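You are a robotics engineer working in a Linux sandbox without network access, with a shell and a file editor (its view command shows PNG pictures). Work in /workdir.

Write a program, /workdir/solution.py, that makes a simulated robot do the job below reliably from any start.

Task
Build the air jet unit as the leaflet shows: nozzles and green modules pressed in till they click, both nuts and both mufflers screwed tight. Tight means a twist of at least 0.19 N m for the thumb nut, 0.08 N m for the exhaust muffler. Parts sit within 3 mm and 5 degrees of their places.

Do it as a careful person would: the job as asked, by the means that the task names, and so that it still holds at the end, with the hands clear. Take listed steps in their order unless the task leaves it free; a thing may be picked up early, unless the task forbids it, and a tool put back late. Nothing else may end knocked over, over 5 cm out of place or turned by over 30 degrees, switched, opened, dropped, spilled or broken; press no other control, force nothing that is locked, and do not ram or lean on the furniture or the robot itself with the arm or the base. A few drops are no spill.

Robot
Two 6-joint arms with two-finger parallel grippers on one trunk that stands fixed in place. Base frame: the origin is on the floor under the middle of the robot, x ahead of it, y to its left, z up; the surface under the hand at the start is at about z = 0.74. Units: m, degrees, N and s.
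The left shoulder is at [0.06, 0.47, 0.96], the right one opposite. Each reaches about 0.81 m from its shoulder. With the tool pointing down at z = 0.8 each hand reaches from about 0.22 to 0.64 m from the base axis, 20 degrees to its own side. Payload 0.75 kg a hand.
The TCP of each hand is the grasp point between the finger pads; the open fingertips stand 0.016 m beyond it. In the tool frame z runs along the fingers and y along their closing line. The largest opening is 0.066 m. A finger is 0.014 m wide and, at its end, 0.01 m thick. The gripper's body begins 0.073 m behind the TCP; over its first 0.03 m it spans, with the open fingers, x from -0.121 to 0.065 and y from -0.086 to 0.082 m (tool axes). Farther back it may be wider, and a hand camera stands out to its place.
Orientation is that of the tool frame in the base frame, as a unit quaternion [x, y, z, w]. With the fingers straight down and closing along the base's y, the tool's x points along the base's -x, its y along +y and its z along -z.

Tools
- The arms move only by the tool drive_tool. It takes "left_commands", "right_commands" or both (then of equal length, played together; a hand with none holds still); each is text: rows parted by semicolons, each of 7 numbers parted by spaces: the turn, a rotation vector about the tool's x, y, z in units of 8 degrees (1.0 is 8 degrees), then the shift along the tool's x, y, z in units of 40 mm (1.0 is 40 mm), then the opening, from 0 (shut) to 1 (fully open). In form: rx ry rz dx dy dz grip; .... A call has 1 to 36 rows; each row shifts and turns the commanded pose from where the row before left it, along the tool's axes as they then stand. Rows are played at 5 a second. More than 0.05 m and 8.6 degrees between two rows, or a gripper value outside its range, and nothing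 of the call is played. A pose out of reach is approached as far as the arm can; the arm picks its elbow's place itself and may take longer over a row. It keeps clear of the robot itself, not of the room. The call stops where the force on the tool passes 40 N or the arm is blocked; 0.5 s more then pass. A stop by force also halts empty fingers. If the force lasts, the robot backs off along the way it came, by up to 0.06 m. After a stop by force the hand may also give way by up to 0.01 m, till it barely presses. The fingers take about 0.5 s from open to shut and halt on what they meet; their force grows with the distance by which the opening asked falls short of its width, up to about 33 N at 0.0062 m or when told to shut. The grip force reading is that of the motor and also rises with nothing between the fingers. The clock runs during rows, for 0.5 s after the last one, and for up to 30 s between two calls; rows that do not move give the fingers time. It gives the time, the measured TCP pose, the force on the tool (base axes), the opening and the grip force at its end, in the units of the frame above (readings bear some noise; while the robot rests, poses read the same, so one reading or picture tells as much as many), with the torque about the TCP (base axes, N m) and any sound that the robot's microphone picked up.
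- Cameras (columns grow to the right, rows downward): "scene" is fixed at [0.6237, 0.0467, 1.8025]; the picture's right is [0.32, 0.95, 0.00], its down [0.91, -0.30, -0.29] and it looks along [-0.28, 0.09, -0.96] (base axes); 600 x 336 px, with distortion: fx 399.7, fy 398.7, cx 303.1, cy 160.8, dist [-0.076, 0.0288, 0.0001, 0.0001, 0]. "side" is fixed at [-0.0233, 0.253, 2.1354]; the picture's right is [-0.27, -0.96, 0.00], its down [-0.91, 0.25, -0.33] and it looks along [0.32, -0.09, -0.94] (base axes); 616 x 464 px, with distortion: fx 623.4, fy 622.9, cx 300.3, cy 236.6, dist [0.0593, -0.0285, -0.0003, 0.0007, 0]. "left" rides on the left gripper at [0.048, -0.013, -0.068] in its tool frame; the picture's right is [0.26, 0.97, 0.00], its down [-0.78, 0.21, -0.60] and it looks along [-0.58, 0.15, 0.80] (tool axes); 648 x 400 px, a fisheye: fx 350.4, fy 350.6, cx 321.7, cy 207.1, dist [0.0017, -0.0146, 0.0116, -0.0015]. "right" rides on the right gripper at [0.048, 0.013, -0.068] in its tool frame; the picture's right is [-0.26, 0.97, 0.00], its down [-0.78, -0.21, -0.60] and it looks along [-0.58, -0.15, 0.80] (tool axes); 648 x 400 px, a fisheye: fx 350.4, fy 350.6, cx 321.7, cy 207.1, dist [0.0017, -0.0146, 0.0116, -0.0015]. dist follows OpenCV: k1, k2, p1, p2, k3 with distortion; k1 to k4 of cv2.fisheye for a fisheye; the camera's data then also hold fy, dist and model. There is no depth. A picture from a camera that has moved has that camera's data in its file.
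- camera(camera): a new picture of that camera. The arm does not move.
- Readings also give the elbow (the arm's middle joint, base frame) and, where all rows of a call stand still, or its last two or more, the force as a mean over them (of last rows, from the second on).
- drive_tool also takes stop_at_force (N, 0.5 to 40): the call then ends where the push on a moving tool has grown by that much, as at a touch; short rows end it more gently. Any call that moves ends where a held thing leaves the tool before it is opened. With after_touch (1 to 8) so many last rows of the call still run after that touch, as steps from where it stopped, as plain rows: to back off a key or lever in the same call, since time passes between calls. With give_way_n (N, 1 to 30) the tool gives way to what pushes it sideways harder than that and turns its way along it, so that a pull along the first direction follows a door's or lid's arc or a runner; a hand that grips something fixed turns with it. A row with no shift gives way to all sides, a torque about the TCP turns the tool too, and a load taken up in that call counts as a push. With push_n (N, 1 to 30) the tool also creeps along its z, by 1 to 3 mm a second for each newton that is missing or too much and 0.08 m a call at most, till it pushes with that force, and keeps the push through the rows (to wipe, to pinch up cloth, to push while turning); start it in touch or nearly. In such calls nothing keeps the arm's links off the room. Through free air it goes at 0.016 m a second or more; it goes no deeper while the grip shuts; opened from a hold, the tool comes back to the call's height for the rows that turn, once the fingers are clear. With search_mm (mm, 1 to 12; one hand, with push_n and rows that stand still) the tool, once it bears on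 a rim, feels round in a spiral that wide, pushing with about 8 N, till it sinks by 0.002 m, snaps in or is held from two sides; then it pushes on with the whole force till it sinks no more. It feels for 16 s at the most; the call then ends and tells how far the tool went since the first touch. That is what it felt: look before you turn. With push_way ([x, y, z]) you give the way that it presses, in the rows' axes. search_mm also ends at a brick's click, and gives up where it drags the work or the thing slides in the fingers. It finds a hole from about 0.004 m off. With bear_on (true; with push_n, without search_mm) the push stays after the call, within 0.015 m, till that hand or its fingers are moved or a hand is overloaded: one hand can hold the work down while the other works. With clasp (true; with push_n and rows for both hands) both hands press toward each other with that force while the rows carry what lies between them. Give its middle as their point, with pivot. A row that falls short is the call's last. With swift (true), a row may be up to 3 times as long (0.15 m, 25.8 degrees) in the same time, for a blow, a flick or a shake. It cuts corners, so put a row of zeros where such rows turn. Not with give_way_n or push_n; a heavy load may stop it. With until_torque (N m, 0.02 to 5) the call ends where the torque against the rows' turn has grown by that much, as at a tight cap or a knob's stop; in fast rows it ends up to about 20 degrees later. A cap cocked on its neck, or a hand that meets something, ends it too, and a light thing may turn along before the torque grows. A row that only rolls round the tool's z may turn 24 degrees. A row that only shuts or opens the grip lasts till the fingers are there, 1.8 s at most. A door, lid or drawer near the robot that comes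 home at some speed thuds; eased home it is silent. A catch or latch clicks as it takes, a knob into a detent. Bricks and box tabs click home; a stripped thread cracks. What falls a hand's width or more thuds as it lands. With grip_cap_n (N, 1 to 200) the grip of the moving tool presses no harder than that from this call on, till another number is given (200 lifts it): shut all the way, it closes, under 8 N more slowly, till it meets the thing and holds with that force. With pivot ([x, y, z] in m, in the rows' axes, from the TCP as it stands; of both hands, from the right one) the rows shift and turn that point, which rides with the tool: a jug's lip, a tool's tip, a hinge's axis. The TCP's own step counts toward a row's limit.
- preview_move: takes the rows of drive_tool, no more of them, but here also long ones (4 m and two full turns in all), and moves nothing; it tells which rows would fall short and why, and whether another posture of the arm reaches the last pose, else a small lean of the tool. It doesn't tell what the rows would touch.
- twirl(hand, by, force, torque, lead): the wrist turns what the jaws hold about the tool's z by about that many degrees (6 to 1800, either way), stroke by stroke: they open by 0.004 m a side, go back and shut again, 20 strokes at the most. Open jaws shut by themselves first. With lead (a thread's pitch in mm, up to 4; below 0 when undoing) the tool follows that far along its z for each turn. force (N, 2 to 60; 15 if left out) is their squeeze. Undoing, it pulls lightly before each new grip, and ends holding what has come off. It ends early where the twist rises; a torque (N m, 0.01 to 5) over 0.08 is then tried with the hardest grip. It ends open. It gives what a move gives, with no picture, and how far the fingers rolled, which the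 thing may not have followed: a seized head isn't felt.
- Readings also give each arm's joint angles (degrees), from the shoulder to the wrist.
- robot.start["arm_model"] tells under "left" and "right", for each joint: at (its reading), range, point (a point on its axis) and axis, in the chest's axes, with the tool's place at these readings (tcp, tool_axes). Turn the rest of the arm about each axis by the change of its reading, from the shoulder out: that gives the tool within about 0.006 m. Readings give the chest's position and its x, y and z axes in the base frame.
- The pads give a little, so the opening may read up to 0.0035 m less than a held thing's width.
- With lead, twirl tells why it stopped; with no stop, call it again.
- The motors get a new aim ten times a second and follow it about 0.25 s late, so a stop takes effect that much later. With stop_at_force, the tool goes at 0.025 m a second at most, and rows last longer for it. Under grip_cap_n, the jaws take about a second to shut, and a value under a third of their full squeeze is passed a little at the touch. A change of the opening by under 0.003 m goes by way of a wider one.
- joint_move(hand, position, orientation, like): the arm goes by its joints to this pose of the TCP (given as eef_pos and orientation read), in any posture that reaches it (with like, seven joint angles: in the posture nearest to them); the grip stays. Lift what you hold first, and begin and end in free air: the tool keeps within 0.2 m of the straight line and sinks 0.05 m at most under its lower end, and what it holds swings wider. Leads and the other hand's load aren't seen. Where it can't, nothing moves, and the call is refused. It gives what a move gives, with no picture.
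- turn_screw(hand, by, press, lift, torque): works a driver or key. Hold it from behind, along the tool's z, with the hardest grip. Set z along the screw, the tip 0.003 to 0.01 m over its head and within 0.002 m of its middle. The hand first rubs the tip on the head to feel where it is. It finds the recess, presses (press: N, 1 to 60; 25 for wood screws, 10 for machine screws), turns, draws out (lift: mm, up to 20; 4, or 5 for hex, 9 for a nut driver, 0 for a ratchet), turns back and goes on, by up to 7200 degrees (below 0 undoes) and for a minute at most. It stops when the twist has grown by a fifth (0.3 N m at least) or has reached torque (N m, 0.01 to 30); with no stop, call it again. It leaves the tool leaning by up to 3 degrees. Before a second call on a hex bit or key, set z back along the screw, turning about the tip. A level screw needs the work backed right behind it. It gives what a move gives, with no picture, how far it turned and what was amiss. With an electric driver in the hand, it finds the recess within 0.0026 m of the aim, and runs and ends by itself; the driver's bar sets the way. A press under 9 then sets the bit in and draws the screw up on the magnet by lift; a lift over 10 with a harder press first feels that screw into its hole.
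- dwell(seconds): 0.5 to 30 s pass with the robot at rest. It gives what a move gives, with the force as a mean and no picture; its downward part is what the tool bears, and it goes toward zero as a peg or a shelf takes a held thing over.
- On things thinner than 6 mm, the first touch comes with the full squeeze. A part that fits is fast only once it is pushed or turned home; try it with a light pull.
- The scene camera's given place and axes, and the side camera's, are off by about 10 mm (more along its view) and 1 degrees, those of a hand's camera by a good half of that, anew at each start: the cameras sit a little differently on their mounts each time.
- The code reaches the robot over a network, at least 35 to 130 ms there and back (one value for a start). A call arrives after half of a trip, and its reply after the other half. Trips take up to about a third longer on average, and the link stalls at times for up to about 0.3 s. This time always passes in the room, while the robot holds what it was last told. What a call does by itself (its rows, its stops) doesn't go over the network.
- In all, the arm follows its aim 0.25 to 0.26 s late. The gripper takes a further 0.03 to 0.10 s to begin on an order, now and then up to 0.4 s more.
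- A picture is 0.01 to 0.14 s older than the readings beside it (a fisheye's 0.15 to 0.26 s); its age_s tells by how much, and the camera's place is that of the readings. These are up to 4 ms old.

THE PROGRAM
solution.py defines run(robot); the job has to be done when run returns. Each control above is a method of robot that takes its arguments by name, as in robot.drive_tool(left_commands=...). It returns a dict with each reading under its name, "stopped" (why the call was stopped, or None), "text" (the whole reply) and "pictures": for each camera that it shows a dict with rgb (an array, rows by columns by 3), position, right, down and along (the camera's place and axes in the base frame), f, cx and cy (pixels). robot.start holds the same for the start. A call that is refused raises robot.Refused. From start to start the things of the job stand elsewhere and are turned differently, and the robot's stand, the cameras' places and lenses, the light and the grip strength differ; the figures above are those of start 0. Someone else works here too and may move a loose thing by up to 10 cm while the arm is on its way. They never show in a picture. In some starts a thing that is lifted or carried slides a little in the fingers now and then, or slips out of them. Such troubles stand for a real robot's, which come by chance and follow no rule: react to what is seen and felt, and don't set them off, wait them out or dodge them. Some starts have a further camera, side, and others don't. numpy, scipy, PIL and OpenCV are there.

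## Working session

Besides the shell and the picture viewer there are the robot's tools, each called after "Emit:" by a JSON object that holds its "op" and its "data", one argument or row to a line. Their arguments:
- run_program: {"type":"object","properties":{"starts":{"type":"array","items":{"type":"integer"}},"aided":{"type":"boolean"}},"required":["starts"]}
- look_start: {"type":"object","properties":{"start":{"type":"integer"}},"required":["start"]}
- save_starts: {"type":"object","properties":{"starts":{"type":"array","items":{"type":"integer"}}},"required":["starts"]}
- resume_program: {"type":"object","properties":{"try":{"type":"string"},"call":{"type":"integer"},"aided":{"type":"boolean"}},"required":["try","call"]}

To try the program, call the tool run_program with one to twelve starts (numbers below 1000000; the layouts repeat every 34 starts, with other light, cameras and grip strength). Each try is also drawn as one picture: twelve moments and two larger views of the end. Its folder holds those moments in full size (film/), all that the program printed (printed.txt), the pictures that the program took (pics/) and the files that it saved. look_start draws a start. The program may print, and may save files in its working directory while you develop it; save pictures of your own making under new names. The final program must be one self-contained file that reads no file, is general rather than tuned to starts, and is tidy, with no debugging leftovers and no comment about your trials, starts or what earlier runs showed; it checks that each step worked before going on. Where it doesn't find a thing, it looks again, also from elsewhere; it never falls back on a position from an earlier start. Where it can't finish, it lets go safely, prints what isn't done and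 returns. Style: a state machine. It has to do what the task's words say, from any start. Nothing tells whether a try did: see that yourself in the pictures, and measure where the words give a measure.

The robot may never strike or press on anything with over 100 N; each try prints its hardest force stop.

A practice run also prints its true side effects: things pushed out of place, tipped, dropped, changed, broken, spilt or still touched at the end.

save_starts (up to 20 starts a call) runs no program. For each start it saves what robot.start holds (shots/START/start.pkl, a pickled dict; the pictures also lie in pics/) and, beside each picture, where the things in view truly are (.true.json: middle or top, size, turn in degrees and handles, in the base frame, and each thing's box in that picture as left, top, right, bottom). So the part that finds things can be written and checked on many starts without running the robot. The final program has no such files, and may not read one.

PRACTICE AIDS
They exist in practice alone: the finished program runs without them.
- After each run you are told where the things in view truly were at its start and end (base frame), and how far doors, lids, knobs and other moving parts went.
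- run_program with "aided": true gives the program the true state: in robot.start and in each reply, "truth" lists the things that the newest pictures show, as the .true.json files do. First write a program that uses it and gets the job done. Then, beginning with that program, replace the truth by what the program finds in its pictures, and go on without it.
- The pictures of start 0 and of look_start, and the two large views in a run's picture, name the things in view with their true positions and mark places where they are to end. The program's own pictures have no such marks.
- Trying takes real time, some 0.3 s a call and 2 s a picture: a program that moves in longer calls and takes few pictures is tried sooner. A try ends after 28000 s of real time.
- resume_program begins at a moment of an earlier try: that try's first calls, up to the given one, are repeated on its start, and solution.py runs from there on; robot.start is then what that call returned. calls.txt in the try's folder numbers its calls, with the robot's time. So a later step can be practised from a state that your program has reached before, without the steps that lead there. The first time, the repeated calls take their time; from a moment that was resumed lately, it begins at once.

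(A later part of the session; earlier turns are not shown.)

```bash
cd /workdir; cat tools/lg.sh; grep -v "^      J" runs/020_start16/log.txt | tail -60 | cut -c1-200
```

```text
#!/bin/bash
# lg.sh run from to [width]: log between two call numbers, without joint lines
awk -v a=$2 -v b=$3 '/^ +J /{n=$2; next} /^STATE/{n=$4} n>=a && n<=b' /workdir/runs/$1/log.txt | sed 's/the commanded pose is now the measured one//; s/ tool went since the first touch//' | cut -c1-${4:-150}
   load bar 0.98 119 [0.47 0.23 0.93] [-0.67 -0.03 -0.01] 
   sunk [ 1.52  0.53 -0.9   0.23 -0.   -0.25]
STATE release call 578 t 919.5 fit bar
STATE review call 580 t 923.0 fit bar
   pic 121 call 581 left
   obs manifold 0.68 339 [0.81 0.3  0.21] [-0.14  0.    0.03]
   part bar 1.0 109 [-0.04 -0.71 -0.96] [-0.65  0.09 -0.18]
TRIAL (0, 1.6, 0) 17 13/10 | -1/-1
STATE choose call 581 t 923.0 fit bar
   pick 1.91 left tilt 24.0 across 18 [357.13 168.91 806.76]
STATE approach call 581 t 923.0 fit bar
   pic 122 call 583 left
   obs manifold 0.78 453 [ 0.08 -0.59 -0.04] [-0.09 -0.28 -0.08]
   part bar 1.0 113 [ 0.1  -0.2  -0.05] [-0.11 -0.22 -0.05]
STATE grip call 583 t 928.3 fit bar
   settled 0 [ 0.53 -0.82 -0.55] [-0.2   0.01  0.22]
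   shut 17.4 24.0 [-0.9  2.1  2.3]
STATE align call 592 t 941.6 fit bar
   pic 123 call 594 left
   obs manifold 0.84 293 [ 1.58 -0.63  0.38] [-0.16 -0.19  0.06]
   load bar 0.97 134 [-0.07  0.02  0.24] [-0.05 -0.06 -0.01] 
   settled 2 [ 0.12  0.15 -0.73] [-0.14 -0.04 -0.01]
   pic 124 call 599 left
   obs manifold 0.86 295 [ 0.1  -0.58  0.2 ] [-0.08 -0.18  0.06]
   load bar 0.98 134 [-0.03  0.03  0.23] [-0.04 -0.07  0.01] 
   aligned [-0.22 -0.51 -0.57 -0.25 -0.05  0.18]
STATE sink_bar call 599 t 947.1 fit bar
   unsettled [0.07 0.16 0.21] [ 0.21 -0.   -0.15]
   lower 19.79 20.56 [ 0.3 -1.1  1.2]
   lower 15.29 14.88 [ 0.8 -0.4  0.2]
   lower 11.5 11.19 [-1.6  2.4 -0.8]
   pic 125 call 608 left
   obs manifold 0.75 269 [ 0.24 -0.71 -0.36] [-0.09 -0.25  0.04]
   load bar 0.99 106 [0.08 0.06 0.38] [-0.14 -0.08  0.09] 
   sunk [ 0.97  0.29 11.23  0.22  0.27 -0.46]
STATE bed_bar call 608 t 956.1 fit bar
   lower 6.73 6.95 [-0.4  0.   2. ]
   lower 2.23 4.11 [ 0.3 -0.1  5.4]
   pic 126 call 611 left
   obs manifold 0.75 277 [ 0.19 -0.07  0.28] [-0.06 -0.09 -0.02]
   load bar 1.0 121 [0.29 0.15 1.21] [-0.54 -3.53  0.22] 
   sunk [ 2.69  0.05  3.36  0.41 -3.3  -0.44]
   rubbed 3.16 [ 0.3 -1.8  2.3]
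   lower -1.34 2.96 [-1.9  0.3  9.9]
   pic 127 call 616 left
   obs manifold 0.75 289 [ 0.46 -0.49 -0.07] [-0.1  -0.12 -0.05]
   load bar 1.0 112 [0.   0.12 1.04] [-0.58 -6.32  0.33] 
   sunk [ 2.82 -0.51  3.35  0.08 -3.09 -0.14]
   rubbed 3.29 [ 2.8 -1.9  1.7]
   lower -1.21 3.09 [-2.   1.3 11.1]
   pic 128 call 621 left
   obs manifold 0.75 299 [ 0.52 -0.24  0.01] [-0.12 -0.12 -0.04]
   load bar 0.89 108 [0.52 0.18 0.79] [-0.7  -0.58 -0.43] 
   sunk [ 2.25 -0.14  2.18  0.4  -0.65  0.61]
STATE release call 621 t 980.8 fit bar
STATE review call 623 t 984.3 fit bar
   pic 129 call 624 left
   obs manifold 0.69 337 [ 0.89 -0.18  0.35] [-0.08 -0.31  0.05]
   part bar 0.8 116 [0.07 0.61 1.87] [ 1.62 -0.43  0.53]
TRIAL (1.5, 1, -0.3) 25 12/11 | -3/9 -2/9 1/3
```

View /workdir/runs/020_start16/film.png

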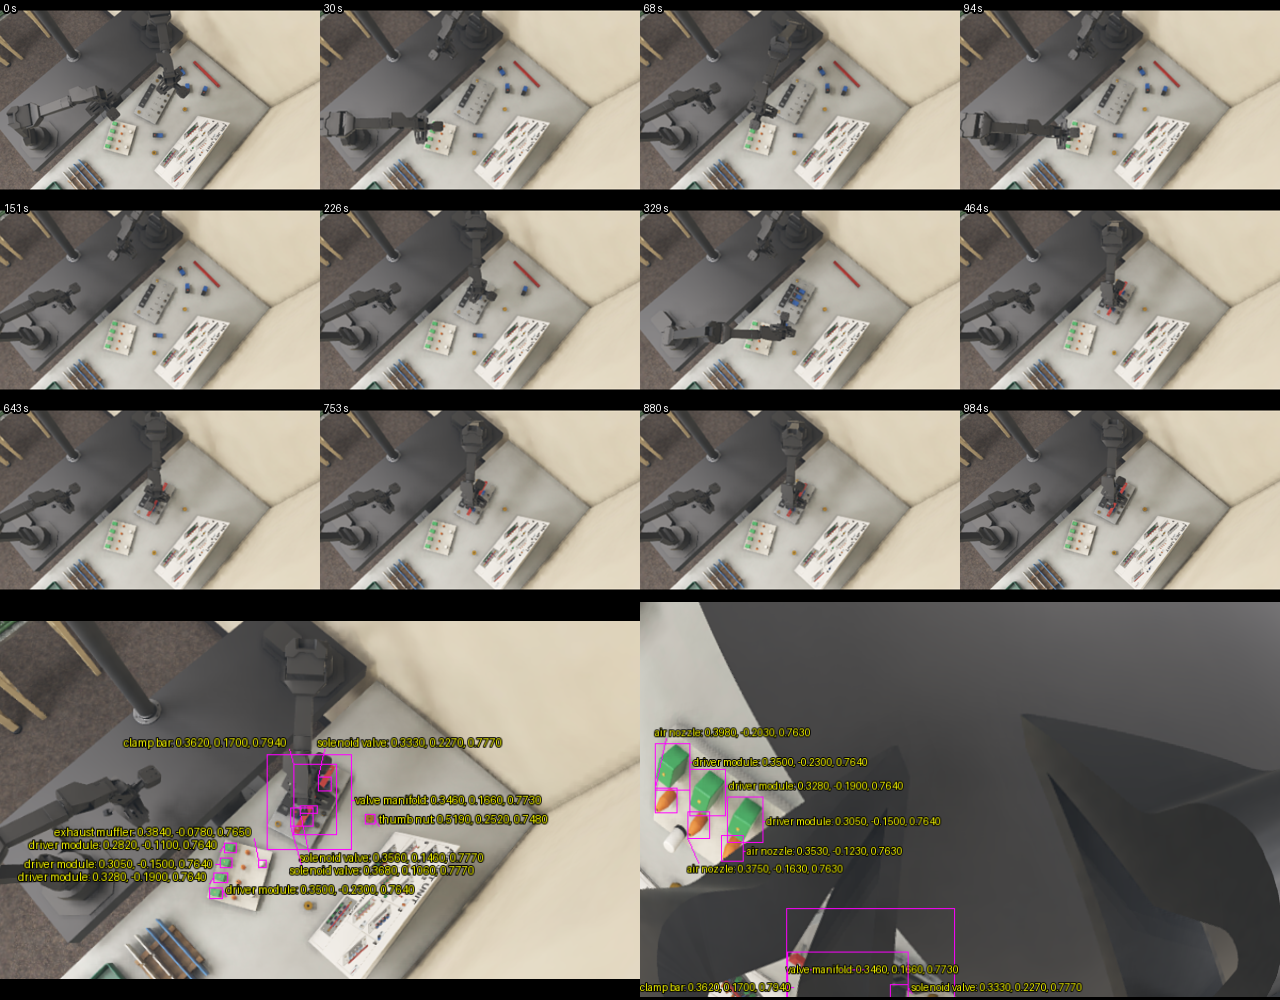

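```bash
cd /workdir; tools/lg.sh 020_start18 305 392 | grep -E "sunk|STATE|aligned|rubbed|settled" ; echo; tools/lg.sh 020_start32 290 420 | grep -E "sunk|STATE|aligned|settled"; echo;  tools/lg.sh 020_start20 225 395 | grep -E "sunk|STATE|aligned|settled"
```

```text
STATE align call 309 t 570.5 fit bar
   unsettled [-0.09  1.04 -1.3 ] [0.48 0.48 0.  ]
   aligned [-0.17  1.48 -0.98  0.53  0.39  0.18]
   unsettled [ 0.11 -0.19 -0.14] [-0.08  0.33  0.24]
   aligned [-0.47  0.11 -0.03  0.04  0.34  0.32]
   settled 1 [ 0.58 -0.15  0.  ] [-0.    0.05  0.04]
   aligned [ 0.85  0.07  0.45  0.02 -0.1   0.19]
STATE sink_bar call 329 t 587.1 fit bar
   settled 2 [ 0.39 -0.21 -0.33] [0.43 0.01 0.14]
   sunk [ 3.86  3.12 21.69  0.84 -0.19 -0.07]
   rubbed 21.99 [ 3.9 -1.9 -1.5]
   sunk [ 6.51  4.18 21.87  0.96 -0.41 -0.38]
   rubbed 22.08 [ 3.2 -3.1 -1.9]
   sunk [ 4.42  3.47 21.85  0.58 -0.36 -0.15]
   rubbed 22.16 [ 3.5 -3.1 -2. ]
   sunk [ 3.36  3.44 21.91  0.92 -0.46  0.08]
   rubbed 21.98 [ 2.5 -3.2 -1.1]
   sunk [ 3.    4.59 21.93  0.93 -0.54 -0.51]
   rubbed 22.21 [ 3.3 -4.  -1.5]
   sunk [ 4.61  2.25 21.88  0.9  -0.51 -0.33]
   rubbed 22.17 [ 3.  -3.  -0.8]
   sunk [ 2.57  3.63 21.99  0.74 -0.5  -0.28]
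   rubbed 22.06 [ 3.8 -3.  -0.3]
   sunk [ 4.28  3.46 21.82  0.84 -0.55 -0.5 ]
   rubbed 21.88 [ 3.8 -2.8 -0.5]
STATE recover call 370 t 688.2 fit bar
STATE carry call 371 t 690.2 fit bar
STATE set_down call 371 t 690.2 fit bar
   settled 0 [-0.74  1.25 -1.15] [0.14 0.18 0.2 ]
STATE choose call 380 t 704.4 fit bar
STATE approach call 380 t 704.4 fit bar
STATE grip call 383 t 709.7 fit bar
   settled 1 [0.59 0.21 0.68] [ 0.01 -0.02  0.11]
STATE lift call 386 t 714.0 fit bar
STATE carry call 388 t 716.2 fit bar
STATE align call 388 t 716.2 fit bar

STATE review call 290 t 544.9 fit bar
STATE choose call 291 t 544.9 fit bar
STATE approach call 291 t 544.9 fit bar
STATE grip call 293 t 550.5 fit bar
   settled 3 [-0.72 -0.73  0.46] [ 0.07  0.08 -0.15]
STATE align call 305 t 566.6 fit bar
   settled 0 [0.5  0.23 0.99] [-0.09  0.18 -0.01]
   aligned [ 0.36  0.6   1.31 -0.11 -0.01  0.16]
STATE sink_bar call 310 t 570.2 fit bar
   settled 2 [-0.29 -0.05  0.61] [0.42 0.12 0.01]
   sunk [ 3.6   2.32 22.01  0.79 -0.01 -0.17]
   sunk [ 3.39  1.61 21.99  0.55  0.02  0.15]
   sunk [ 3.5   1.37 21.98  0.06  0.02  0.27]
   sunk [ 4.44  0.68 21.95  0.68  0.02 -0.02]
   sunk [ 4.46  1.71 21.99 -0.09 -0.01  0.11]
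   sunk [ 5.48  0.47 21.99  0.77  0.   -0.2 ]
   sunk [ 4.61  0.37 21.98  0.26 -0.13 -0.41]
   sunk [-0.93  1.56 16.88  0.5   2.83 -0.73]
   settled 2 [-0.12 -0.02  1.77] [0.   0.17 0.13]
STATE recover call 352 t 659.1 fit bar
STATE carry call 353 t 661.1 fit bar
STATE set_down call 353 t 661.1 fit bar
   settled 2 [-1.56  0.89 -1.45] [ 0.08  0.32 -0.15]
STATE choose call 364 t 680.4 fit bar
STATE approach call 364 t 680.4 fit bar
STATE grip call 367 t 686.0 fit bar
   settled 2 [ 0.2   0.22 -0.23] [ 0.46 -0.16  0.03]
STATE lift call 371 t 691.3 fit bar
STATE carry call 373 t 693.5 fit bar
STATE align call 373 t 693.5 fit bar
   settled 1 [-0.53 -0.09 -0.58] [ 0.17  0.06 -0.06]
   aligned [-0.38 -0.4   0.31 -0.08 -0.06 -0.  ]
STATE sink_bar call 380 t 705.0 fit bar
   sunk [-0.46  2.47 21.1   0.66  0.18 -0.2 ]
   sunk [ 0.96  3.63 21.12  0.66  0.24 -0.21]
   sunk [ 0.32  2.7  14.46  1.36  2.78 -1.22]
   settled 1 [-0.23  0.2   0.82] [-0.01 -0.55 -0.06]
   sunk [ 0.54 -1.15 14.82  0.5   2.91  0.47]
   unsettled [ 0.91 -0.03  0.32] [-0.21  0.38 -0.13]
   sunk [ 0.83  0.2  11.98  1.01  2.66 -0.48]
STATE recover call 406 t 738.8 fit bar
STATE carry call 407 t 741.1 fit bar
STATE align call 407 t 741.1 fit bar
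   settled 0 [ 0.01  0.49 -0.97] [ 0.09 -0.03  0.14]
   aligned [-0.16  0.49 -0.26 -0.06 -0.01  0.19]
STATE sink_bar call 412 t 746.6 fit bar
   sunk [-0.04  1.2  20.84  0.27 -0.14 -0.16]
   sunk [ 0.43 -0.37 10.64 -0.13  0.56 -0.33]
STATE bed_bar call 419 t 758.4 fit bar

   sunk [-2.46 -0.34 13.53 -0.53  1.28  0.34]
STATE bed_bar call 229 t 405.9 fit bar
   sunk [-1.32 -0.65  0.32 -0.63 -0.43  0.15]
STATE release call 234 t 412.2 fit bar
STATE review call 236 t 416.9 fit bar
STATE choose call 237 t 416.9 fit bar
STATE approach call 237 t 416.9 fit bar
STATE grip call 239 t 423.1 fit bar
   settled 1 [ 0.31 -0.21 -0.26] [-0.16  0.22  0.05]
STATE align call 249 t 437.4 fit bar
   settled 1 [ 0.12 -0.58  0.81] [-0.33  0.05  0.07]
   aligned [-0.34  0.18  0.57 -0.16  0.17 -0.1 ]
STATE sink_bar call 255 t 442.8 fit bar
   settled 3 [ 0.2   0.3  -0.35] [0.26 0.14 0.14]
   sunk [ 3.91  0.6  22.04  0.22 -0.79  0.2 ]
   sunk [ 3.34  2.65 21.92  0.49 -1.29 -0.16]
   sunk [ 4.89  2.42 21.87  0.49 -1.28 -0.13]
   sunk [-0.98 -0.9  13.05 -0.67 -0.2   0.21]
STATE bed_bar call 274 t 480.5 fit bar
   sunk [ 0.64 -0.41  9.68 -0.5  -0.83  0.07]
   sunk [-0.12 -0.58  0.12 -0.4  -0.13  0.16]
STATE release call 284 t 499.4 fit bar
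STATE review call 286 t 503.9 fit bar
STATE choose call 287 t 503.9 fit bar
STATE approach call 287 t 503.9 fit bar
STATE grip call 289 t 509.5 fit bar
   settled 0 [ 0.32 -0.9   0.49] [ 0.16 -0.17  0.21]
STATE align call 299 t 523.4 fit bar
   settled 3 [-0.51 -0.15  1.4 ] [-0.33  0.08 -0.05]
   aligned [-0.67  0.5   1.08 -0.13  0.09 -0.22]
STATE sink_bar call 307 t 531.4 fit bar
   unsettled [-2.44 -0.08  0.31] [-0.1   0.73 -0.45]
   sunk [-0.63  0.78 15.5   0.86 -0.57  1.19]
STATE recover call 316 t 541.5 fit bar
STATE carry call 317 t 544.8 fit bar
STATE set_down call 317 t 544.8 fit bar
   settled 2 [ 1.32  0.24 -1.11] [0.15 0.19 0.08]
STATE choose call 328 t 563.7 fit bar
STATE approach call 328 t 563.7 fit bar
STATE grip call 331 t 569.2 fit bar
   settled 2 [0.25 0.27 0.55] [0.06 0.07 0.  ]
STATE lift call 335 t 574.5 fit bar
STATE carry call 337 t 576.7 fit bar
STATE align call 337 t 576.7 fit bar
   settled 2 [-0.27 -0.35  0.79] [-0.1   0.17  0.2 ]
   aligned [-0.09 -0.3   1.18  0.02  0.31  0.12]
STATE sink_bar call 345 t 588.2 fit bar
   sunk [-0.32  0.65 21.75  0.47  0.7   0.08]
   sunk [ 2.28  1.4  21.3   0.23  0.65  0.24]
   sunk [ 3.63  1.79 21.16  0.24 -0.78  0.16]
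   sunk [ 3.39  2.36 21.27  0.62  0.62 -0.3 ]
   sunk [ 3.54  2.82 21.27 -0.13  0.51  0.38]
   sunk [ 4.9   1.29 21.85  0.16  0.87  0.39]
   sunk [ 3.31  1.32 21.76 -0.04 -0.75  0.18]
   sunk [ 4.25  2.42 21.77  0.3  -0.29  0.12]
STATE recover call 382 t 691.3 fit bar
STATE carry call 383 t 693.3 fit bar
STATE set_down call 383 t 693.3 fit bar
   settled 1 [ 0.7   0.33 -0.28] [-0.07 -0.2   0.07]
STATE choose call 394 t 713.1 fit bar
STATE approach call 394 t 713.1 fit bar
```

```bash
cd /workdir; for s in 12 18 21 32 23; do echo == $s; grep -E "STATE|pick|found|SETBACK" runs/020_start$s/log.txt | awk '/fit bar/{f=1} f' | head -24 | cut -c1-120; done
```

```text
== 12
STATE choose call 211 t 365.7 fit bar
   pick inf left tilt 0.0 across 18 [619.22  51.07 760.  ]
STATE rake call 211 t 365.7 fit bar
STATE search call 218 t 391.1 fit bar
found bar [571.59  47.18] 107.26
STATE choose call 221 t 395.1 fit bar
   pick 1.63 left tilt 30.0 across 18 [570.4   51.   761.36]
STATE approach call 221 t 395.1 fit bar
STATE grip call 224 t 405.4 fit bar
STATE lift call 228 t 410.6 fit bar
STATE carry call 230 t 412.7 fit bar
STATE set_down call 230 t 412.7 fit bar
STATE choose call 241 t 430.6 fit bar
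   pick 0.11 left tilt 0.0 across 18 [565.29 215.36 760.  ]
STATE approach call 241 t 430.6 fit bar
STATE grip call 244 t 435.8 fit bar
STATE lift call 247 t 440.2 fit bar
STATE carry call 249 t 442.3 fit bar
STATE align call 249 t 442.3 fit bar
STATE sink_bar call 256 t 450.6 fit bar
STATE bed_bar call 261 t 455.9 fit bar
STATE release call 270 t 471.1 fit bar
STATE review call 272 t 474.6 fit bar
STATE choose call 273 t 474.6 fit bar
== 18
STATE choose call 201 t 381.9 fit bar
   pick inf left tilt 0.0 across 18 [638.14 135.84 760.  ]
STATE rake call 201 t 381.9 fit bar
STATE search call 208 t 407.9 fit bar
found bar [581.17 142.76] 101.33
STATE choose call 211 t 412.3 fit bar
   pick 0.67 left tilt 12.0 across 18 [580.84 144.39 761.11]
STATE approach call 211 t 412.3 fit bar
STATE grip call 214 t 422.7 fit bar
STATE lift call 222 t 431.6 fit bar
STATE carry call 224 t 433.8 fit bar
STATE set_down call 224 t 433.8 fit bar
STATE choose call 233 t 447.9 fit bar
   pick 0.11 left tilt 0.0 across 18 [561.04 318.47 760.  ]
STATE approach call 233 t 447.9 fit bar
STATE grip call 235 t 452.3 fit bar
STATE lift call 240 t 458.6 fit bar
STATE carry call 242 t 460.8 fit bar
STATE align call 242 t 460.8 fit bar
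STATE sink_bar call 249 t 470.0 fit bar
STATE bed_bar call 258 t 482.7 fit bar
STATE release call 276 t 519.6 fit bar
STATE review call 278 t 523.1 fit bar
SETBACK call 279 review the bar is not down in its seat
== 21
STATE choose call 239 t 491.8 fit bar
   pick inf left tilt 0.0 across 18 [572.51 118.94 760.  ]
STATE rake call 239 t 491.8 fit bar
STATE search call 247 t 517.1 fit bar
found bar [520.92 131.61] 93.19
STATE choose call 250 t 521.1 fit bar
   pick 0.12 left tilt 0.0 across 18 [520.92 131.61 760.  ]
STATE approach call 250 t 521.1 fit bar
STATE grip call 253 t 531.0 fit bar
STATE lift call 256 t 535.2 fit bar
STATE carry call 258 t 537.4 fit bar
STATE align call 258 t 537.4 fit bar
STATE sink_bar call 278 t 557.0 fit bar
STATE bed_bar call 287 t 565.6 fit bar
STATE release call 297 t 581.9 fit bar
STATE review call 299 t 585.1 fit bar
STATE choose call 300 t 585.1 fit bar
   pick 1.87 left tilt 24.0 across 18 [415.15 195.77 806.76]
STATE approach call 300 t 585.1 fit bar
STATE grip call 302 t 592.0 fit bar
STATE align call 312 t 605.9 fit bar
STATE sink_bar call 322 t 613.3 fit bar
STATE bed_bar call 337 t 628.6 fit bar
STATE release call 365 t 696.2 fit bar
== 32
STATE choose call 206 t 388.4 fit bar
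   pick inf left tilt 0.0 across 18 [640.4  107.35 760.  ]
STATE rake call 206 t 388.4 fit bar
SETBACK call 209 rake the bar is not where it was
STATE recover call 209 t 395.5 fit bar
STATE search call 211 t 400.2 fit bar
found bar [641.02 107.67] 90.14
STATE choose call 213 t 403.1 fit bar
   pick inf left tilt 0.0 across 18 [641.02 107.67 760.  ]
STATE rake call 213 t 403.1 fit bar
STATE search call 220 t 427.0 fit bar
found bar [612.67 106.39] 103.33
STATE choose call 223 t 431.1 fit bar
   pick 1.85 left tilt 30.0 across 18 [611.75 110.28 761.36]
STATE approach call 223 t 431.1 fit bar
STATE grip call 226 t 440.7 fit bar
STATE lift call 230 t 445.9 fit bar
STATE carry call 232 t 448.1 fit bar
STATE set_down call 232 t 448.1 fit bar
STATE choose call 242 t 467.4 fit bar
   pick 0.12 left tilt 0.0 across 18 [602.71 499.6  760.  ]
STATE approach call 242 t 467.4 fit bar
STATE grip call 245 t 472.8 fit bar
STATE lift call 252 t 480.9 fit bar
== 23
STATE choose call 172 t 324.2 fit bar
   pick 4.3 left tilt 36.0 across 18 [609.88  66.37 761.06]
STATE rake call 172 t 324.2 fit bar
STATE search call 180 t 348.5 fit bar
found bar [598.94  11.13] 122.36
STATE choose call 183 t 352.5 fit bar
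   pick 2.13 left tilt 42.0 across 18 [596.07  15.65 760.57]
STATE approach call 183 t 352.5 fit bar
STATE grip call 186 t 363.9 fit bar
STATE lift call 190 t 369.0 fit bar
STATE carry call 192 t 371.2 fit bar
STATE set_down call 192 t 371.2 fit bar
STATE choose call 204 t 389.4 fit bar
   pick 0.15 left tilt 0.0 across 18 [605.53 258.44 760.  ]
STATE approach call 204 t 389.4 fit bar
STATE grip call 207 t 394.8 fit bar
STATE lift call 210 t 399.0 fit bar
STATE carry call 212 t 401.2 fit bar
STATE align call 212 t 401.2 fit bar
STATE sink_bar call 219 t 409.8 fit bar
STATE bed_bar call 223 t 414.0 fit bar
STATE release call 229 t 420.3 fit bar
STATE review call 231 t 423.7 fit bar
STATE choose call 232 t 423.7 fit bar
```

```bash
cd /workdir; tools/lg.sh 020_start16 345 440 | grep -E "sunk|STATE|aligned|settled|part bar|lower|TRIAL|rubbed" | cut -c1-90
```

```text
   unsettled [-0.56  2.16 -1.03] [-0.07 -0.   -0.22]
   lower 21.03 21.51 [-0.8  1.5  1.8]
   lower 16.53 21.32 [-2.7  2.9 11. ]
   sunk [ 0.45  0.53 21.23  0.07 -0.16  0.1 ]
   rubbed 16.57 [ 3.6 -3.4 -2.7]
   lower 12.07 11.56 [-0.1  0.   0.9]
   sunk [ 0.03  0.15 11.62 -0.01  0.   -0.21]
STATE bed_bar call 356 t 577.9 fit bar
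   lower 7.12 9.79 [-1.2  1.   9.6]
   sunk [ 0.11  0.26  9.87  0.02 -0.05 -0.2 ]
   rubbed 9.43 [-6.4  4.8  5. ]
   lower 4.93 9.22 [-3.7  3.  15.6]
   sunk [ 0.1   0.37  9.74 -0.04 -0.09 -0.14]
   rubbed 10.03 [-3.3  2.5 -2.1]
   lower 5.53 9.32 [-2.8  2.4 12.2]
   sunk [ 0.1   0.48  9.74  0.01 -0.09 -0.07]
   rubbed 9.51 [-6.   7.2  7.6]
   lower 5.01 9.41 [-3.6  3.1 15.4]
   sunk [ 0.17  0.54  9.66  0.18 -0.09 -0.07]
   rubbed 9.73 [ 1.  -1.9  3. ]
   lower 5.23 9.62 [-0.9  1.7 14.3]
   sunk [ 0.29  0.51  9.64 -0.02 -0.05 -0.03]
   rubbed 9.84 [ 1.9 -0.9  2.1]
   lower 5.34 9.51 [-3.   3.3 14.6]
   sunk [ 0.22  0.56  9.71  0.33 -0.08 -0.07]
   rubbed 9.85 [ 0.4 -1.3  1.8]
STATE release call 386 t 644.1 fit bar
STATE review call 388 t 647.1 fit bar
   part bar 0.35 211 [0.07 0.55 5.85] [-4.08  0.44  0.1 ]
   part bar 0.98 186 [0.31 0.49 3.5 ] [-1.4 -0.6 -0.1]
STATE recover call 389 t 647.1 fit bar
STATE choose call 390 t 648.8 fit bar
STATE approach call 390 t 648.8 fit bar
   part bar 0.99 185 [ 0.12 -0.01  0.03] [-0.04  0.   -0.  ]
STATE grip call 392 t 651.7 fit bar
   settled 1 [ 0.76 -0.83  0.27] [-0.2  -0.21  0.03]
STATE sink_bar call 395 t 656.1 fit bar
   sunk [-0.14  0.1   9.52 -1.28 -0.25 -0.1 ]
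STATE bed_bar call 396 t 656.1 fit bar
   lower 5.02 9.22 [-1.5  1.2 11.3]
   sunk [-0.03  0.21  9.45 -1.24 -0.26 -0.12]
   rubbed 7.11 [-4.1  2.5  0.7]
   lower 2.61 5.9 [-1.4  0.7 10.9]
   sunk [-1.71  0.22  6.49 -0.4   1.36 -0.31]
   rubbed 6.43 [-5.5  4.9  7.5]
   lower 1.93 6.33 [-2.6  2.3 11.3]
   sunk [-1.57  0.14  6.66 -0.2   1.57 -0.49]
   rubbed 6.77 [-7.   8.1 12.4]
   lower 2.27 6.69 [-3.8  3.4 13.9]
   sunk [-1.66  0.26  6.7  -0.44  1.06 -0.42]
   rubbed 7.25 [ 0.2 -1.   3. ]
   lower 2.75 7.04 [-2.1  1.6 10.7]
   sunk [-1.78  0.13  6.25 -0.54  1.26 -0.3 ]
   rubbed 6.69 [0.6 0.4 4.9]
   lower 2.19 6.46 [-2.4  3.3 12.4]
   sunk [-1.07 -0.12  6.85 -0.43  0.48 -0.09]
   rubbed 7.2 [-0.1 -1.6  4.1]
STATE release call 425 t 723.9 fit bar
STATE review call 427 t 727.0 fit bar
   part bar 1.0 169 [ 0.09  0.21 -0.05] [ 0.28  0.25 -0.06]
TRIAL (-1.8, 0.5, 0) 84 21/22 12/12 | 10/10 10/10 10/10 9/10 10/10 10/10 9/10 | 9/10 9/4 1
STATE choose call 428 t 727.0 fit bar
STATE approach call 428 t 727.0 fit bar
   part bar 1.0 112 [ 0.07  0.03 -0.06] [-0.18 -0.16 -0.05]
STATE grip call 431 t 737.7 fit bar
   settled 1 [ 0.57  0.09 -0.04] [-0.01 -0.05 -0.01]
```

```bash
cd /workdir; for s in 12 18 21 32 16 17 20 23; do echo == $s; awk '/^STATE/{st=$2} st=="review" && /part bar/' runs/020_start$s/log.txt | cut -c1-90; done; tools/lg.sh 020_start21 355 368 | grep -E "sunk|STATE|part bar|lower|TRIAL|rubbed" | cut -c1-90
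```

```text
== 12
   part bar 0.99 185 [ 0.15 -0.17  0.12] [0.61 0.22 0.17]
   part bar 0.99 129 [ 0.06 -0.02 -0.42] [ 0.4  -0.19 -0.01]
   part bar 1.0 182 [ 0.06 -0.21 -0.27] [0.42 0.06 0.02]
   part bar 0.98 108 [ 0.    0.31 -0.21] [ 0.04 -0.05 -0.09]
   part bar 1.0 183 [ 0.   -0.74 -0.22] [ 0.19  0.16 -0.01]
   part bar 1.0 105 [-0.    0.28 -0.1 ] [-0.06  0.02 -0.07]
   part bar 1.0 123 [-0.   -0.65 -0.25] [ 0.08 -0.17 -0.18]
== 18
   part bar 0.99 185 [0.04 0.02 1.47] [-0.87  2.04  0.08]
   part bar 0.97 134 [ 0.1  0.8 -1.1] [ 0.89 -0.54 -0.16]
   part bar 1.0 203 [ 0.28  0.05 -0.76] [ 1.76 -0.4  -0.11]
   part bar 0.99 131 [ 0.06  0.59 -0.97] [ 0.85 -0.46 -0.19]
   part bar 1.0 151 [ 0.05  0.38 -0.63] [ 0.53 -0.24 -0.08]
   part bar 1.0 135 [ 0.06  0.47 -0.95] [ 0.85 -0.34 -0.1 ]
   part bar 0.98 125 [ 0.04  0.46 -1.22] [ 1.04 -0.43 -0.14]
   part bar 1.0 160 [ 0.09  0.3  -0.8 ] [ 0.98 -0.65 -0.16]
== 21
   part bar 0.99 175 [ 0.13 -0.42 -0.22] [ 0.58 -0.22  0.1 ]
   part bar 1.0 139 [-0.02  0.06  0.01] [-0.14  0.07 -0.05]
   part bar 0.99 102 [-0.02  0.42 -0.03] [-0.01  0.1   0.08]
   part bar 0.99 141 [ 0.02  0.34 -0.74] [ 0.69 -0.25 -0.02]
   part bar 1.0 160 [-0.15 -0.39 -1.36] [-1.4   0.26 -0.15]
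   part bar 0.98 124 [ 0.03  0.79 -0.69] [ 0.72 -0.2  -0.02]
   part bar 0.99 135 [-0.   -0.02 -0.68] [ 0.44 -0.21 -0.03]
== 32
   part bar 0.97 161 [ 0.06  0.32 -0.11] [ 0.31 -0.69 -0.14]
   part bar 0.98 183 [ 0.03  0.28 -0.39] [ 0.13 -0.43 -0.09]
   part bar 1.0 122 [-0.01  0.58 -0.69] [ 0.54 -0.25 -0.1 ]
   part bar 1.0 128 [-0.01  0.42 -0.72] [ 0.43 -0.14 -0.2 ]
   part bar 0.98 125 [ 0.01 -0.15 -0.75] [ 0.55 -0.24 -0.29]
   part bar 0.99 174 [ 0.13 -0.37  0.1 ] [ 0.57 -0.76 -0.1 ]
   part bar 1.0 128 [-0.04  0.3  -0.74] [ 0.28 -0.18 -0.  ]
== 16
   part bar 1.0 185 [ 0.12 -0.11  0.06] [ 0.25  0.07 -0.26]
   part bar 1.0 112 [-0.03 -0.37 -0.58] [-0.31  0.03 -0.4 ]
   part bar 1.0 110 [-0.03 -0.26 -0.57] [-0.29 -0.05 -0.3 ]
   part bar 0.35 211 [0.07 0.55 5.85] [-4.08  0.44  0.1 ]
   part bar 0.98 186 [0.31 0.49 3.5 ] [-1.4 -0.6 -0.1]
   part bar 1.0 169 [ 0.09  0.21 -0.05] [ 0.28  0.25 -0.06]
   part bar 1.0 172 [0.14 0.21 0.17] [0.15 0.24 0.01]
   part bar 1.0 109 [-0.04 -0.71 -0.96] [-0.65  0.09 -0.18]
   part bar 0.8 116 [0.07 0.61 1.87] [ 1.62 -0.43  0.53]
== 17
   part bar 0.99 206 [-0.11 -0.39 -0.  ] [ 0.21 -0.23  0.05]
   part bar 0.99 157 [-0.18 -0.41  0.27] [ 0.3  -0.4   0.18]
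   part bar 0.99 165 [-0.19 -0.01  0.16] [-0.14 -0.24  0.05]
   part bar 0.99 162 [-0.19 -0.39  0.25] [ 0.12 -0.26  0.18]
   part bar 0.99 168 [-0.16 -0.39  0.19] [ 0.2  -0.27  0.22]
   part bar 1.0 220 [ 0.    0.14 -0.03] [-0.04 -0.4   0.02]
   part bar 0.99 153 [-0.2  -0.03  0.12] [ 0.42 -0.23 -0.29]
== 20
   part bar 0.8 164 [0.02 0.52 0.73] [-0.43  0.33  0.13]
   part bar 0.58 99 [0.   0.38 0.92] [-0.35  0.43  0.06]
   part bar 0.59 167 [-0.    0.26  0.68] [-0.24  0.51 -0.15]
   part bar 0.54 179 [0.02 0.15 0.65] [-0.2   0.25 -0.01]
   part bar 0.54 82 [ 0.02 -0.42  1.03] [ 0.17 -0.05  0.2 ]
   part bar 0.57 98 [0.01 0.46 0.74] [-0.36  0.44  0.11]
   part bar 0.59 99 [0.01 0.07 0.86] [-0.15  0.21  0.21]
== 23
   part bar 1.0 184 [ 0.04 -0.3  -0.09] [-0.08  0.14 -0.11]
   part bar 1.0 114 [ 0.09 -0.21 -0.22] [ 0.32 -0.29 -0.07]
   part bar 1.0 101 [0.05 0.35 0.25] [ 0.21 -0.07 -0.2 ]
   part bar 1.0 125 [ 0.01  0.41 -0.18] [ 0.6  -0.28 -0.15]
   part bar 0.98 99 [ 0.03  0.55 -0.16] [ 0.34 -0.19 -0.1 ]
   part bar 1.0 106 [ 0.06  0.04 -0.07] [ 0.29 -0.34 -0.17]
   part bar 1.0 115 [0.03 0.06 0.19] [ 0.33  0.01 -0.26]
   rubbed 1.82 [ 3.8 -4.3  0.2]
   lower -2.68 1.72 [-3.2  4.3  9.4]
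   sunk [ 8.11  0.95  1.74  1.53 -2.98  0.28]
   rubbed 1.51 [ 2.2 -6.5  0.1]
   lower -2.99 1.39 [-4.   4.6 13.7]
   sunk [ 8.39  0.69  2.27  0.68 -2.51  0.51]
   rubbed 2.03 [ 1.1 -4.6  0.6]
STATE release call 365 t 696.2 fit bar
STATE review call 367 t 699.4 fit bar
   part bar 1.0 139 [-0.02  0.06  0.01] [-0.14  0.07 -0.05]
TRIAL (1.8, 0, 0) 46 -5/36 -1/9 | -5/9 -0/8 -4/7 -3/7 -4/7 -2/7
STATE choose call 368 t 699.4 fit bar
STATE approach call 368 t 699.4 fit bar
```

```bash
cd /workdir; awk '/^STATE/{st=$2} /pic /{p=$2} st=="review" && /part bar/{print p, $0}' runs/020_start20/log.txt | cut -c1-90; grep "load bar" runs/020_start20/log.txt | head -12; cat tools/sheet.py | head -20
```

```text
58    part bar 0.8 164 [0.02 0.52 0.73] [-0.43  0.33  0.13]
68    part bar 0.58 99 [0.   0.38 0.92] [-0.35  0.43  0.06]
98    part bar 0.59 167 [-0.    0.26  0.68] [-0.24  0.51 -0.15]
105    part bar 0.54 179 [0.02 0.15 0.65] [-0.2   0.25 -0.01]
116    part bar 0.54 82 [ 0.02 -0.42  1.03] [ 0.17 -0.05  0.2 ]
128    part bar 0.57 98 [0.01 0.46 0.74] [-0.36  0.44  0.11]
136    part bar 0.59 99 [0.01 0.07 0.86] [-0.15  0.21  0.21]
   load bar 1.0 205 [-1.43  0.08 -0.39] [ 0.03  0.23 -0.01] 
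   load bar 0.65 125 [ 0.75  0.1  -0.09] [-0.2   1.61 -0.21] 
   load bar 0.53 119 [ 0.3   0.09 -3.8 ] [-0.37  1.56 -0.23] slid
   load bar 0.6 125 [ 0.7   0.04 -0.4 ] [-0.15  0.86 -0.07] slid
   load bar 0.24 146 [ 0.    0.01 -0.8 ] [-0.06 -0.18  0.08] slid
   load bar 0.24 132 [-0.03  0.    2.78] [ 0.15 -0.62  0.11] slid
   load bar 0.53 123 [-0.15  0.07 -7.45] [-0.51  1.53 -0.23] slid
   load bar 0.51 116 [-0.26  0.13 -0.09] [-0.15 -8.06 -0.27] slid
   load bar 0.24 126 [ 0.03 -0.04 -1.38] [-0.08  7.58  0.31] slid
   load bar 0.57 129 [ 0.65  0.1  -0.24] [-0.21  1.86 -0.25] 
   load bar 0.52 118 [ 0.19  0.1  -3.91] [-0.38  1.84 -0.27] slid
   load bar 0.6 132 [ 0.68  0.04 -0.56] [-0.15  1.15 -0.1 ] slid
import cv2, numpy as np, sys
def sheet(files, out, cols=3, scale=1.0, labels=None):
    ims=[cv2.imread(f) if isinstance(f,str) else f for f in files]
    ims=[cv2.resize(i,None,fx=scale,fy=scale,interpolation=cv2.INTER_CUBIC if scale>1 else cv2.INTER_AREA) for i in ims]
    H=max(i.shape[0] for i in ims); W=max(i.shape[1] for i in ims)
    rows=(len(ims)+cols-1)//cols
    S=np.zeros((rows*H,cols*W,3),np.uint8)
    for k,i in enumerate(ims):
        r,c=divmod(k,cols); S[r*H:r*H+i.shape[0],c*W:c*W+i.shape[1]]=i
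        l=labels[k] if labels else (files[k][-28:] if isinstance(files[k],str) else str(k))
        cv2.putText(S,l,(c*W+3,r*H+14),cv2.FONT_HERSHEY_SIMPLEX,0.45,(0,255,255),1,cv2.LINE_AA)
    cv2.imwrite(out,S)
if __name__=='__main__':
    sheet(sys.argv[4:],sys.argv[1],int(sys.argv[2]),float(sys.argv[3]))
```

```bash
cd /workdir; python3 tools/sheet.py /tmp/s.png 2 1.2 runs/020_start20/o054_p.jpg runs/020_start20/o055_p.jpg runs/020_start20/o098_p.jpg runs/020_start20/o068_p.jpg
```

```text
(no output)
```

View /tmp/s.png

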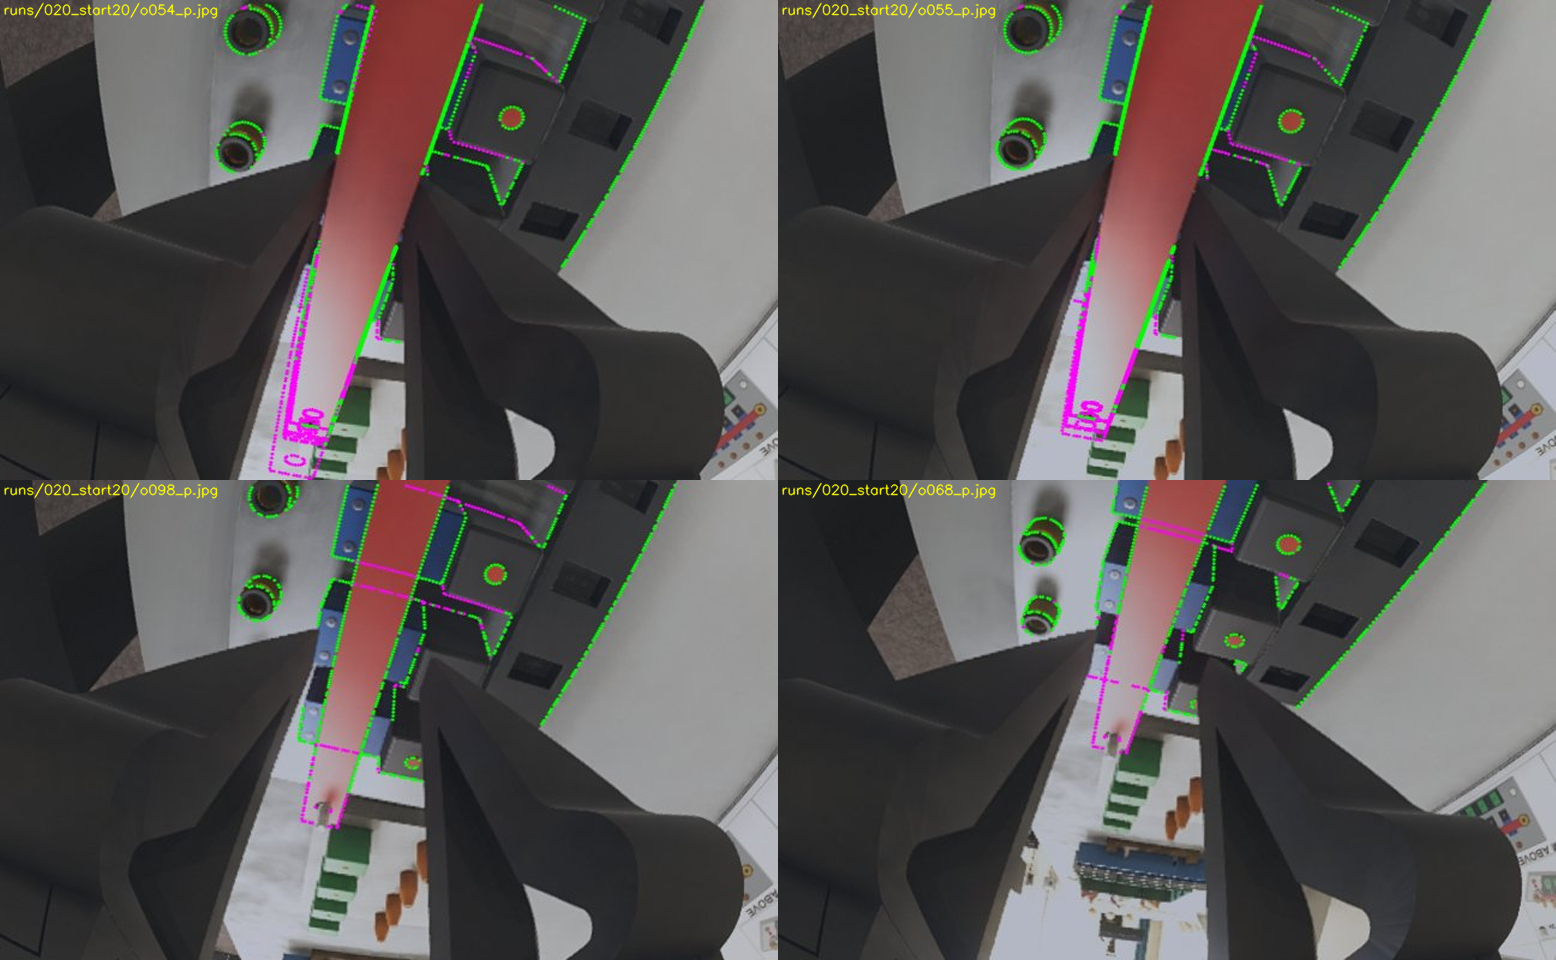

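```bash
cd /workdir; tools/lg.sh 020_start32 136 146 | head -24;  tools/lg.sh 020_start32 206 216 | head -24; tools/lg.sh 020_start21 160 200 | head -70
```

```text
STATE choose call 136 t 259.4 fit valve
   pick 1.47 left tilt 0.0 across 24 [545.5  496.85 764.  ]
STATE approach call 136 t 259.4 fit valve
   pic 34 call 139 left
   obs valve 0.0 0 [0. 0. 0.] [0. 0. 0.]
   obs valve 0.0 0 [-1.53  6.6   0.05] [ 0.   -0.    3.15]
SETBACK call 139 approach the valve is not where it was
STATE recover call 139 t 269.2 fit valve
STATE search call 140 t 272.4 fit valve
   pic 35 call 142 left
   sighted valve 0.81 0.59 0.55 120.0
   sighted valve 0.72 0.61 0.33 300.0
   sighted valve 0.68 0.62 0.31 345.0
   obs valve 0.02 2 [-7.39 17.98 -0.11] [0.02 0.02 3.37]
   obs valve 1.0 111 [-3.   -1.78  0.1 ] [ 0.01 -0.   -6.61]
   obs valve 0.3 26 [-0.6  -3.54 -0.12] [-0.01  0.02  8.01]
   obs valve 0.11 14 [17.69  1.19  0.69] [ 0.02 -0.1  -6.12]
   obs valve 1.0 111 [-3.   -1.78  0.1 ] [ 0.01 -0.   -6.61]
found valve [591.77 549.02] 113.42
STATE choose call 142 t 274.6 fit valve
   pick 2.22 left tilt 0.0 across 24 [584.43 545.84 764.  ]
STATE approach call 142 t 274.6 fit valve
   pic 36 call 144 left
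   obs valve 1.0 148 [-0.36  0.06  0.39] [ 0.02 -0.05 -0.01]
STATE choose call 206 t 388.4 fit bar
   pick inf left tilt 0.0 across 18 [640.4  107.35 760.  ]
STATE rake call 206 t 388.4 fit bar
   pic 52 call 209 left
   obs bar 0.47 329 [ 0.83  0.23 -2.6 ] [ 0.13  0.24 -0.01]
   obs bar 0.47 329 [ 0.48  0.17 -2.3 ] [ 0.02  0.27 -0.15]
SETBACK call 209 rake the bar is not where it was
STATE recover call 209 t 395.5 fit bar
STATE search call 211 t 400.2 fit bar
   pic 53 call 213 left
   sighted bar 0.97 0.64 0.12 90.0
   sighted bar 0.55 0.8 0.13 95.0
   sighted bar 0.51 0.64 0.24 90.0
   obs bar 1.0 208 [-0.94  0.45 -3.55] [0.18 0.33 0.03]
   obs bar 1.0 214 [  0.35 -11.41  -3.48] [0.15 0.33 0.08]
   obs bar 0.19 117 [-0.62 -4.97 -2.05] [0.12 0.21 0.08]
   obs bar 1.0 214 [  0.35 -11.41  -3.48] [0.15 0.33 0.08]
found bar [641.02 107.67] 90.14
STATE choose call 213 t 403.1 fit bar
   pick inf left tilt 0.0 across 18 [641.02 107.67 760.  ]
STATE rake call 213 t 403.1 fit bar
   pic 54 call 216 left
   obs bar 0.98 327 [-0.63  1.15 -3.36] [0.16 0.31 0.07]
STATE grip call 160 t 309.4 fit valve
   settled 2 [-0.69 -0.1  -1.22] [0.   0.14 0.09]
   shut 23.6 28.0 [ 3.2 -1.6 -1. ]
STATE lift call 165 t 315.4 fit valve
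SETBACK call 166 lift the valve has left the fingers
STATE recover call 166 t 317.6 fit valve
STATE retrieve call 168 t 320.9 fit valve
   pic 41 call 171 left
   pic 42 call 174 left
   fallen 9.28 0.92 123 0.72 101 0.93 [557.55 280.4  750.97] 80.8
   fallen 8.06 0.95 124 0.7 100 0.91 [557.64 280.31 750.92] 80.46
   fallen 7.8 0.9 123 0.68 94 0.94 [557.45 280.36 750.89] 81.02
   fallen 5.82 0.81 87 0.89 107 0.76 [561.91 271.34 764.32] 179.21
   fallen 5.27 0.81 86 0.9 111 0.84 [561.92 271.41 764.34] 178.95
   fallen 5.1 0.76 101 0.53 76 0.62 [567.41 259.66 755.12] 99.41
   fallen 5.08 0.78 72 0.67 76 0.67 [545.57 250.57 753.8 ] 91.8
   fallen 4.96 0.76 78 0.78 73 0.56 [535.62 271.43 753.15] 88.28
   fallen 4.83 0.8 73 0.69 79 0.63 [545.49 250.55 753.94] 91.87
   fallen 4.74 0.88 114 0.99 125 0.85 [557.11 281.69 752.58] 89.55
found fallen valve [557.11 281.69 751.9 ] 90.0
STATE choose call 174 t 332.0 fit valve
   pick 10.59 left tilt 90.0 across 60 [562.08 271.26 759.9 ]
STATE approach call 174 t 332.0 fit valve
   pic 43 call 177 left
   obs valve 0.76 154 [-0.21  0.8   0.61] [ 0.   -0.07  0.17]
STATE grip call 177 t 368.1 fit valve
   settled 1 [-0.3   0.14  0.39] [-0.06  0.01 -0.07]
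   shut 59.7 28.0 [ 2.5 -2.   6.9]
STATE lift call 180 t 372.9 fit valve
   pic 44 call 182 left
   load valve 0.93 153 [-0.17 -0.08 -0.71] [-0.25  1.5   0.16] 
STATE carry call 182 t 375.0 fit valve
   drop 9.09 [403.28 440.   751.9 ] False
STATE set_down call 182 t 375.0 fit valve
   pic 45 call 185 left
   load valve 0.92 157 [ 0.12 -0.06  1.05] [0.24 2.36 0.58] 
   settled 1 [-1.16 -0.7  -0.63] [-0.11  0.15 -0.22]
   lower 0.13 1.07 [0.1 0.1 0.1]
   lower -3 0.61 [-6.4  1.1 12.2]
   pic 46 call 192 left
   obs valve 0.97 196 [-0.37 -0.78  0.13] [-0.03  0.08  0.29]
STATE choose call 192 t 398.5 fit valve
   pick 6.59 left tilt 50.0 across 60 [423.79 440.12 758.06]
STATE approach call 192 t 398.5 fit valve
   pic 47 call 195 left
   obs valve 0.86 127 [-0.97 -0.27  0.31] [ 0.04  0.07 -0.29]
STATE grip call 195 t 412.9 fit valve
   settled 1 [-0.07 -1.09 -0.25] [-0.34  0.13  0.04]
   shut 60.0 28.0 [-4.1  0.9  1.4]
STATE lift call 198 t 417.6 fit valve
   pic 48 call 200 left
   load valve 0.82 97 [-0.11 -0.35 -1.71] [-1.08  0.04 -0.09] 
STATE carry call 200 t 419.8 fit valve
   drop 4.64 [600. 560. 740.] False
STATE set_down call 200 t 419.8 fit valve
```

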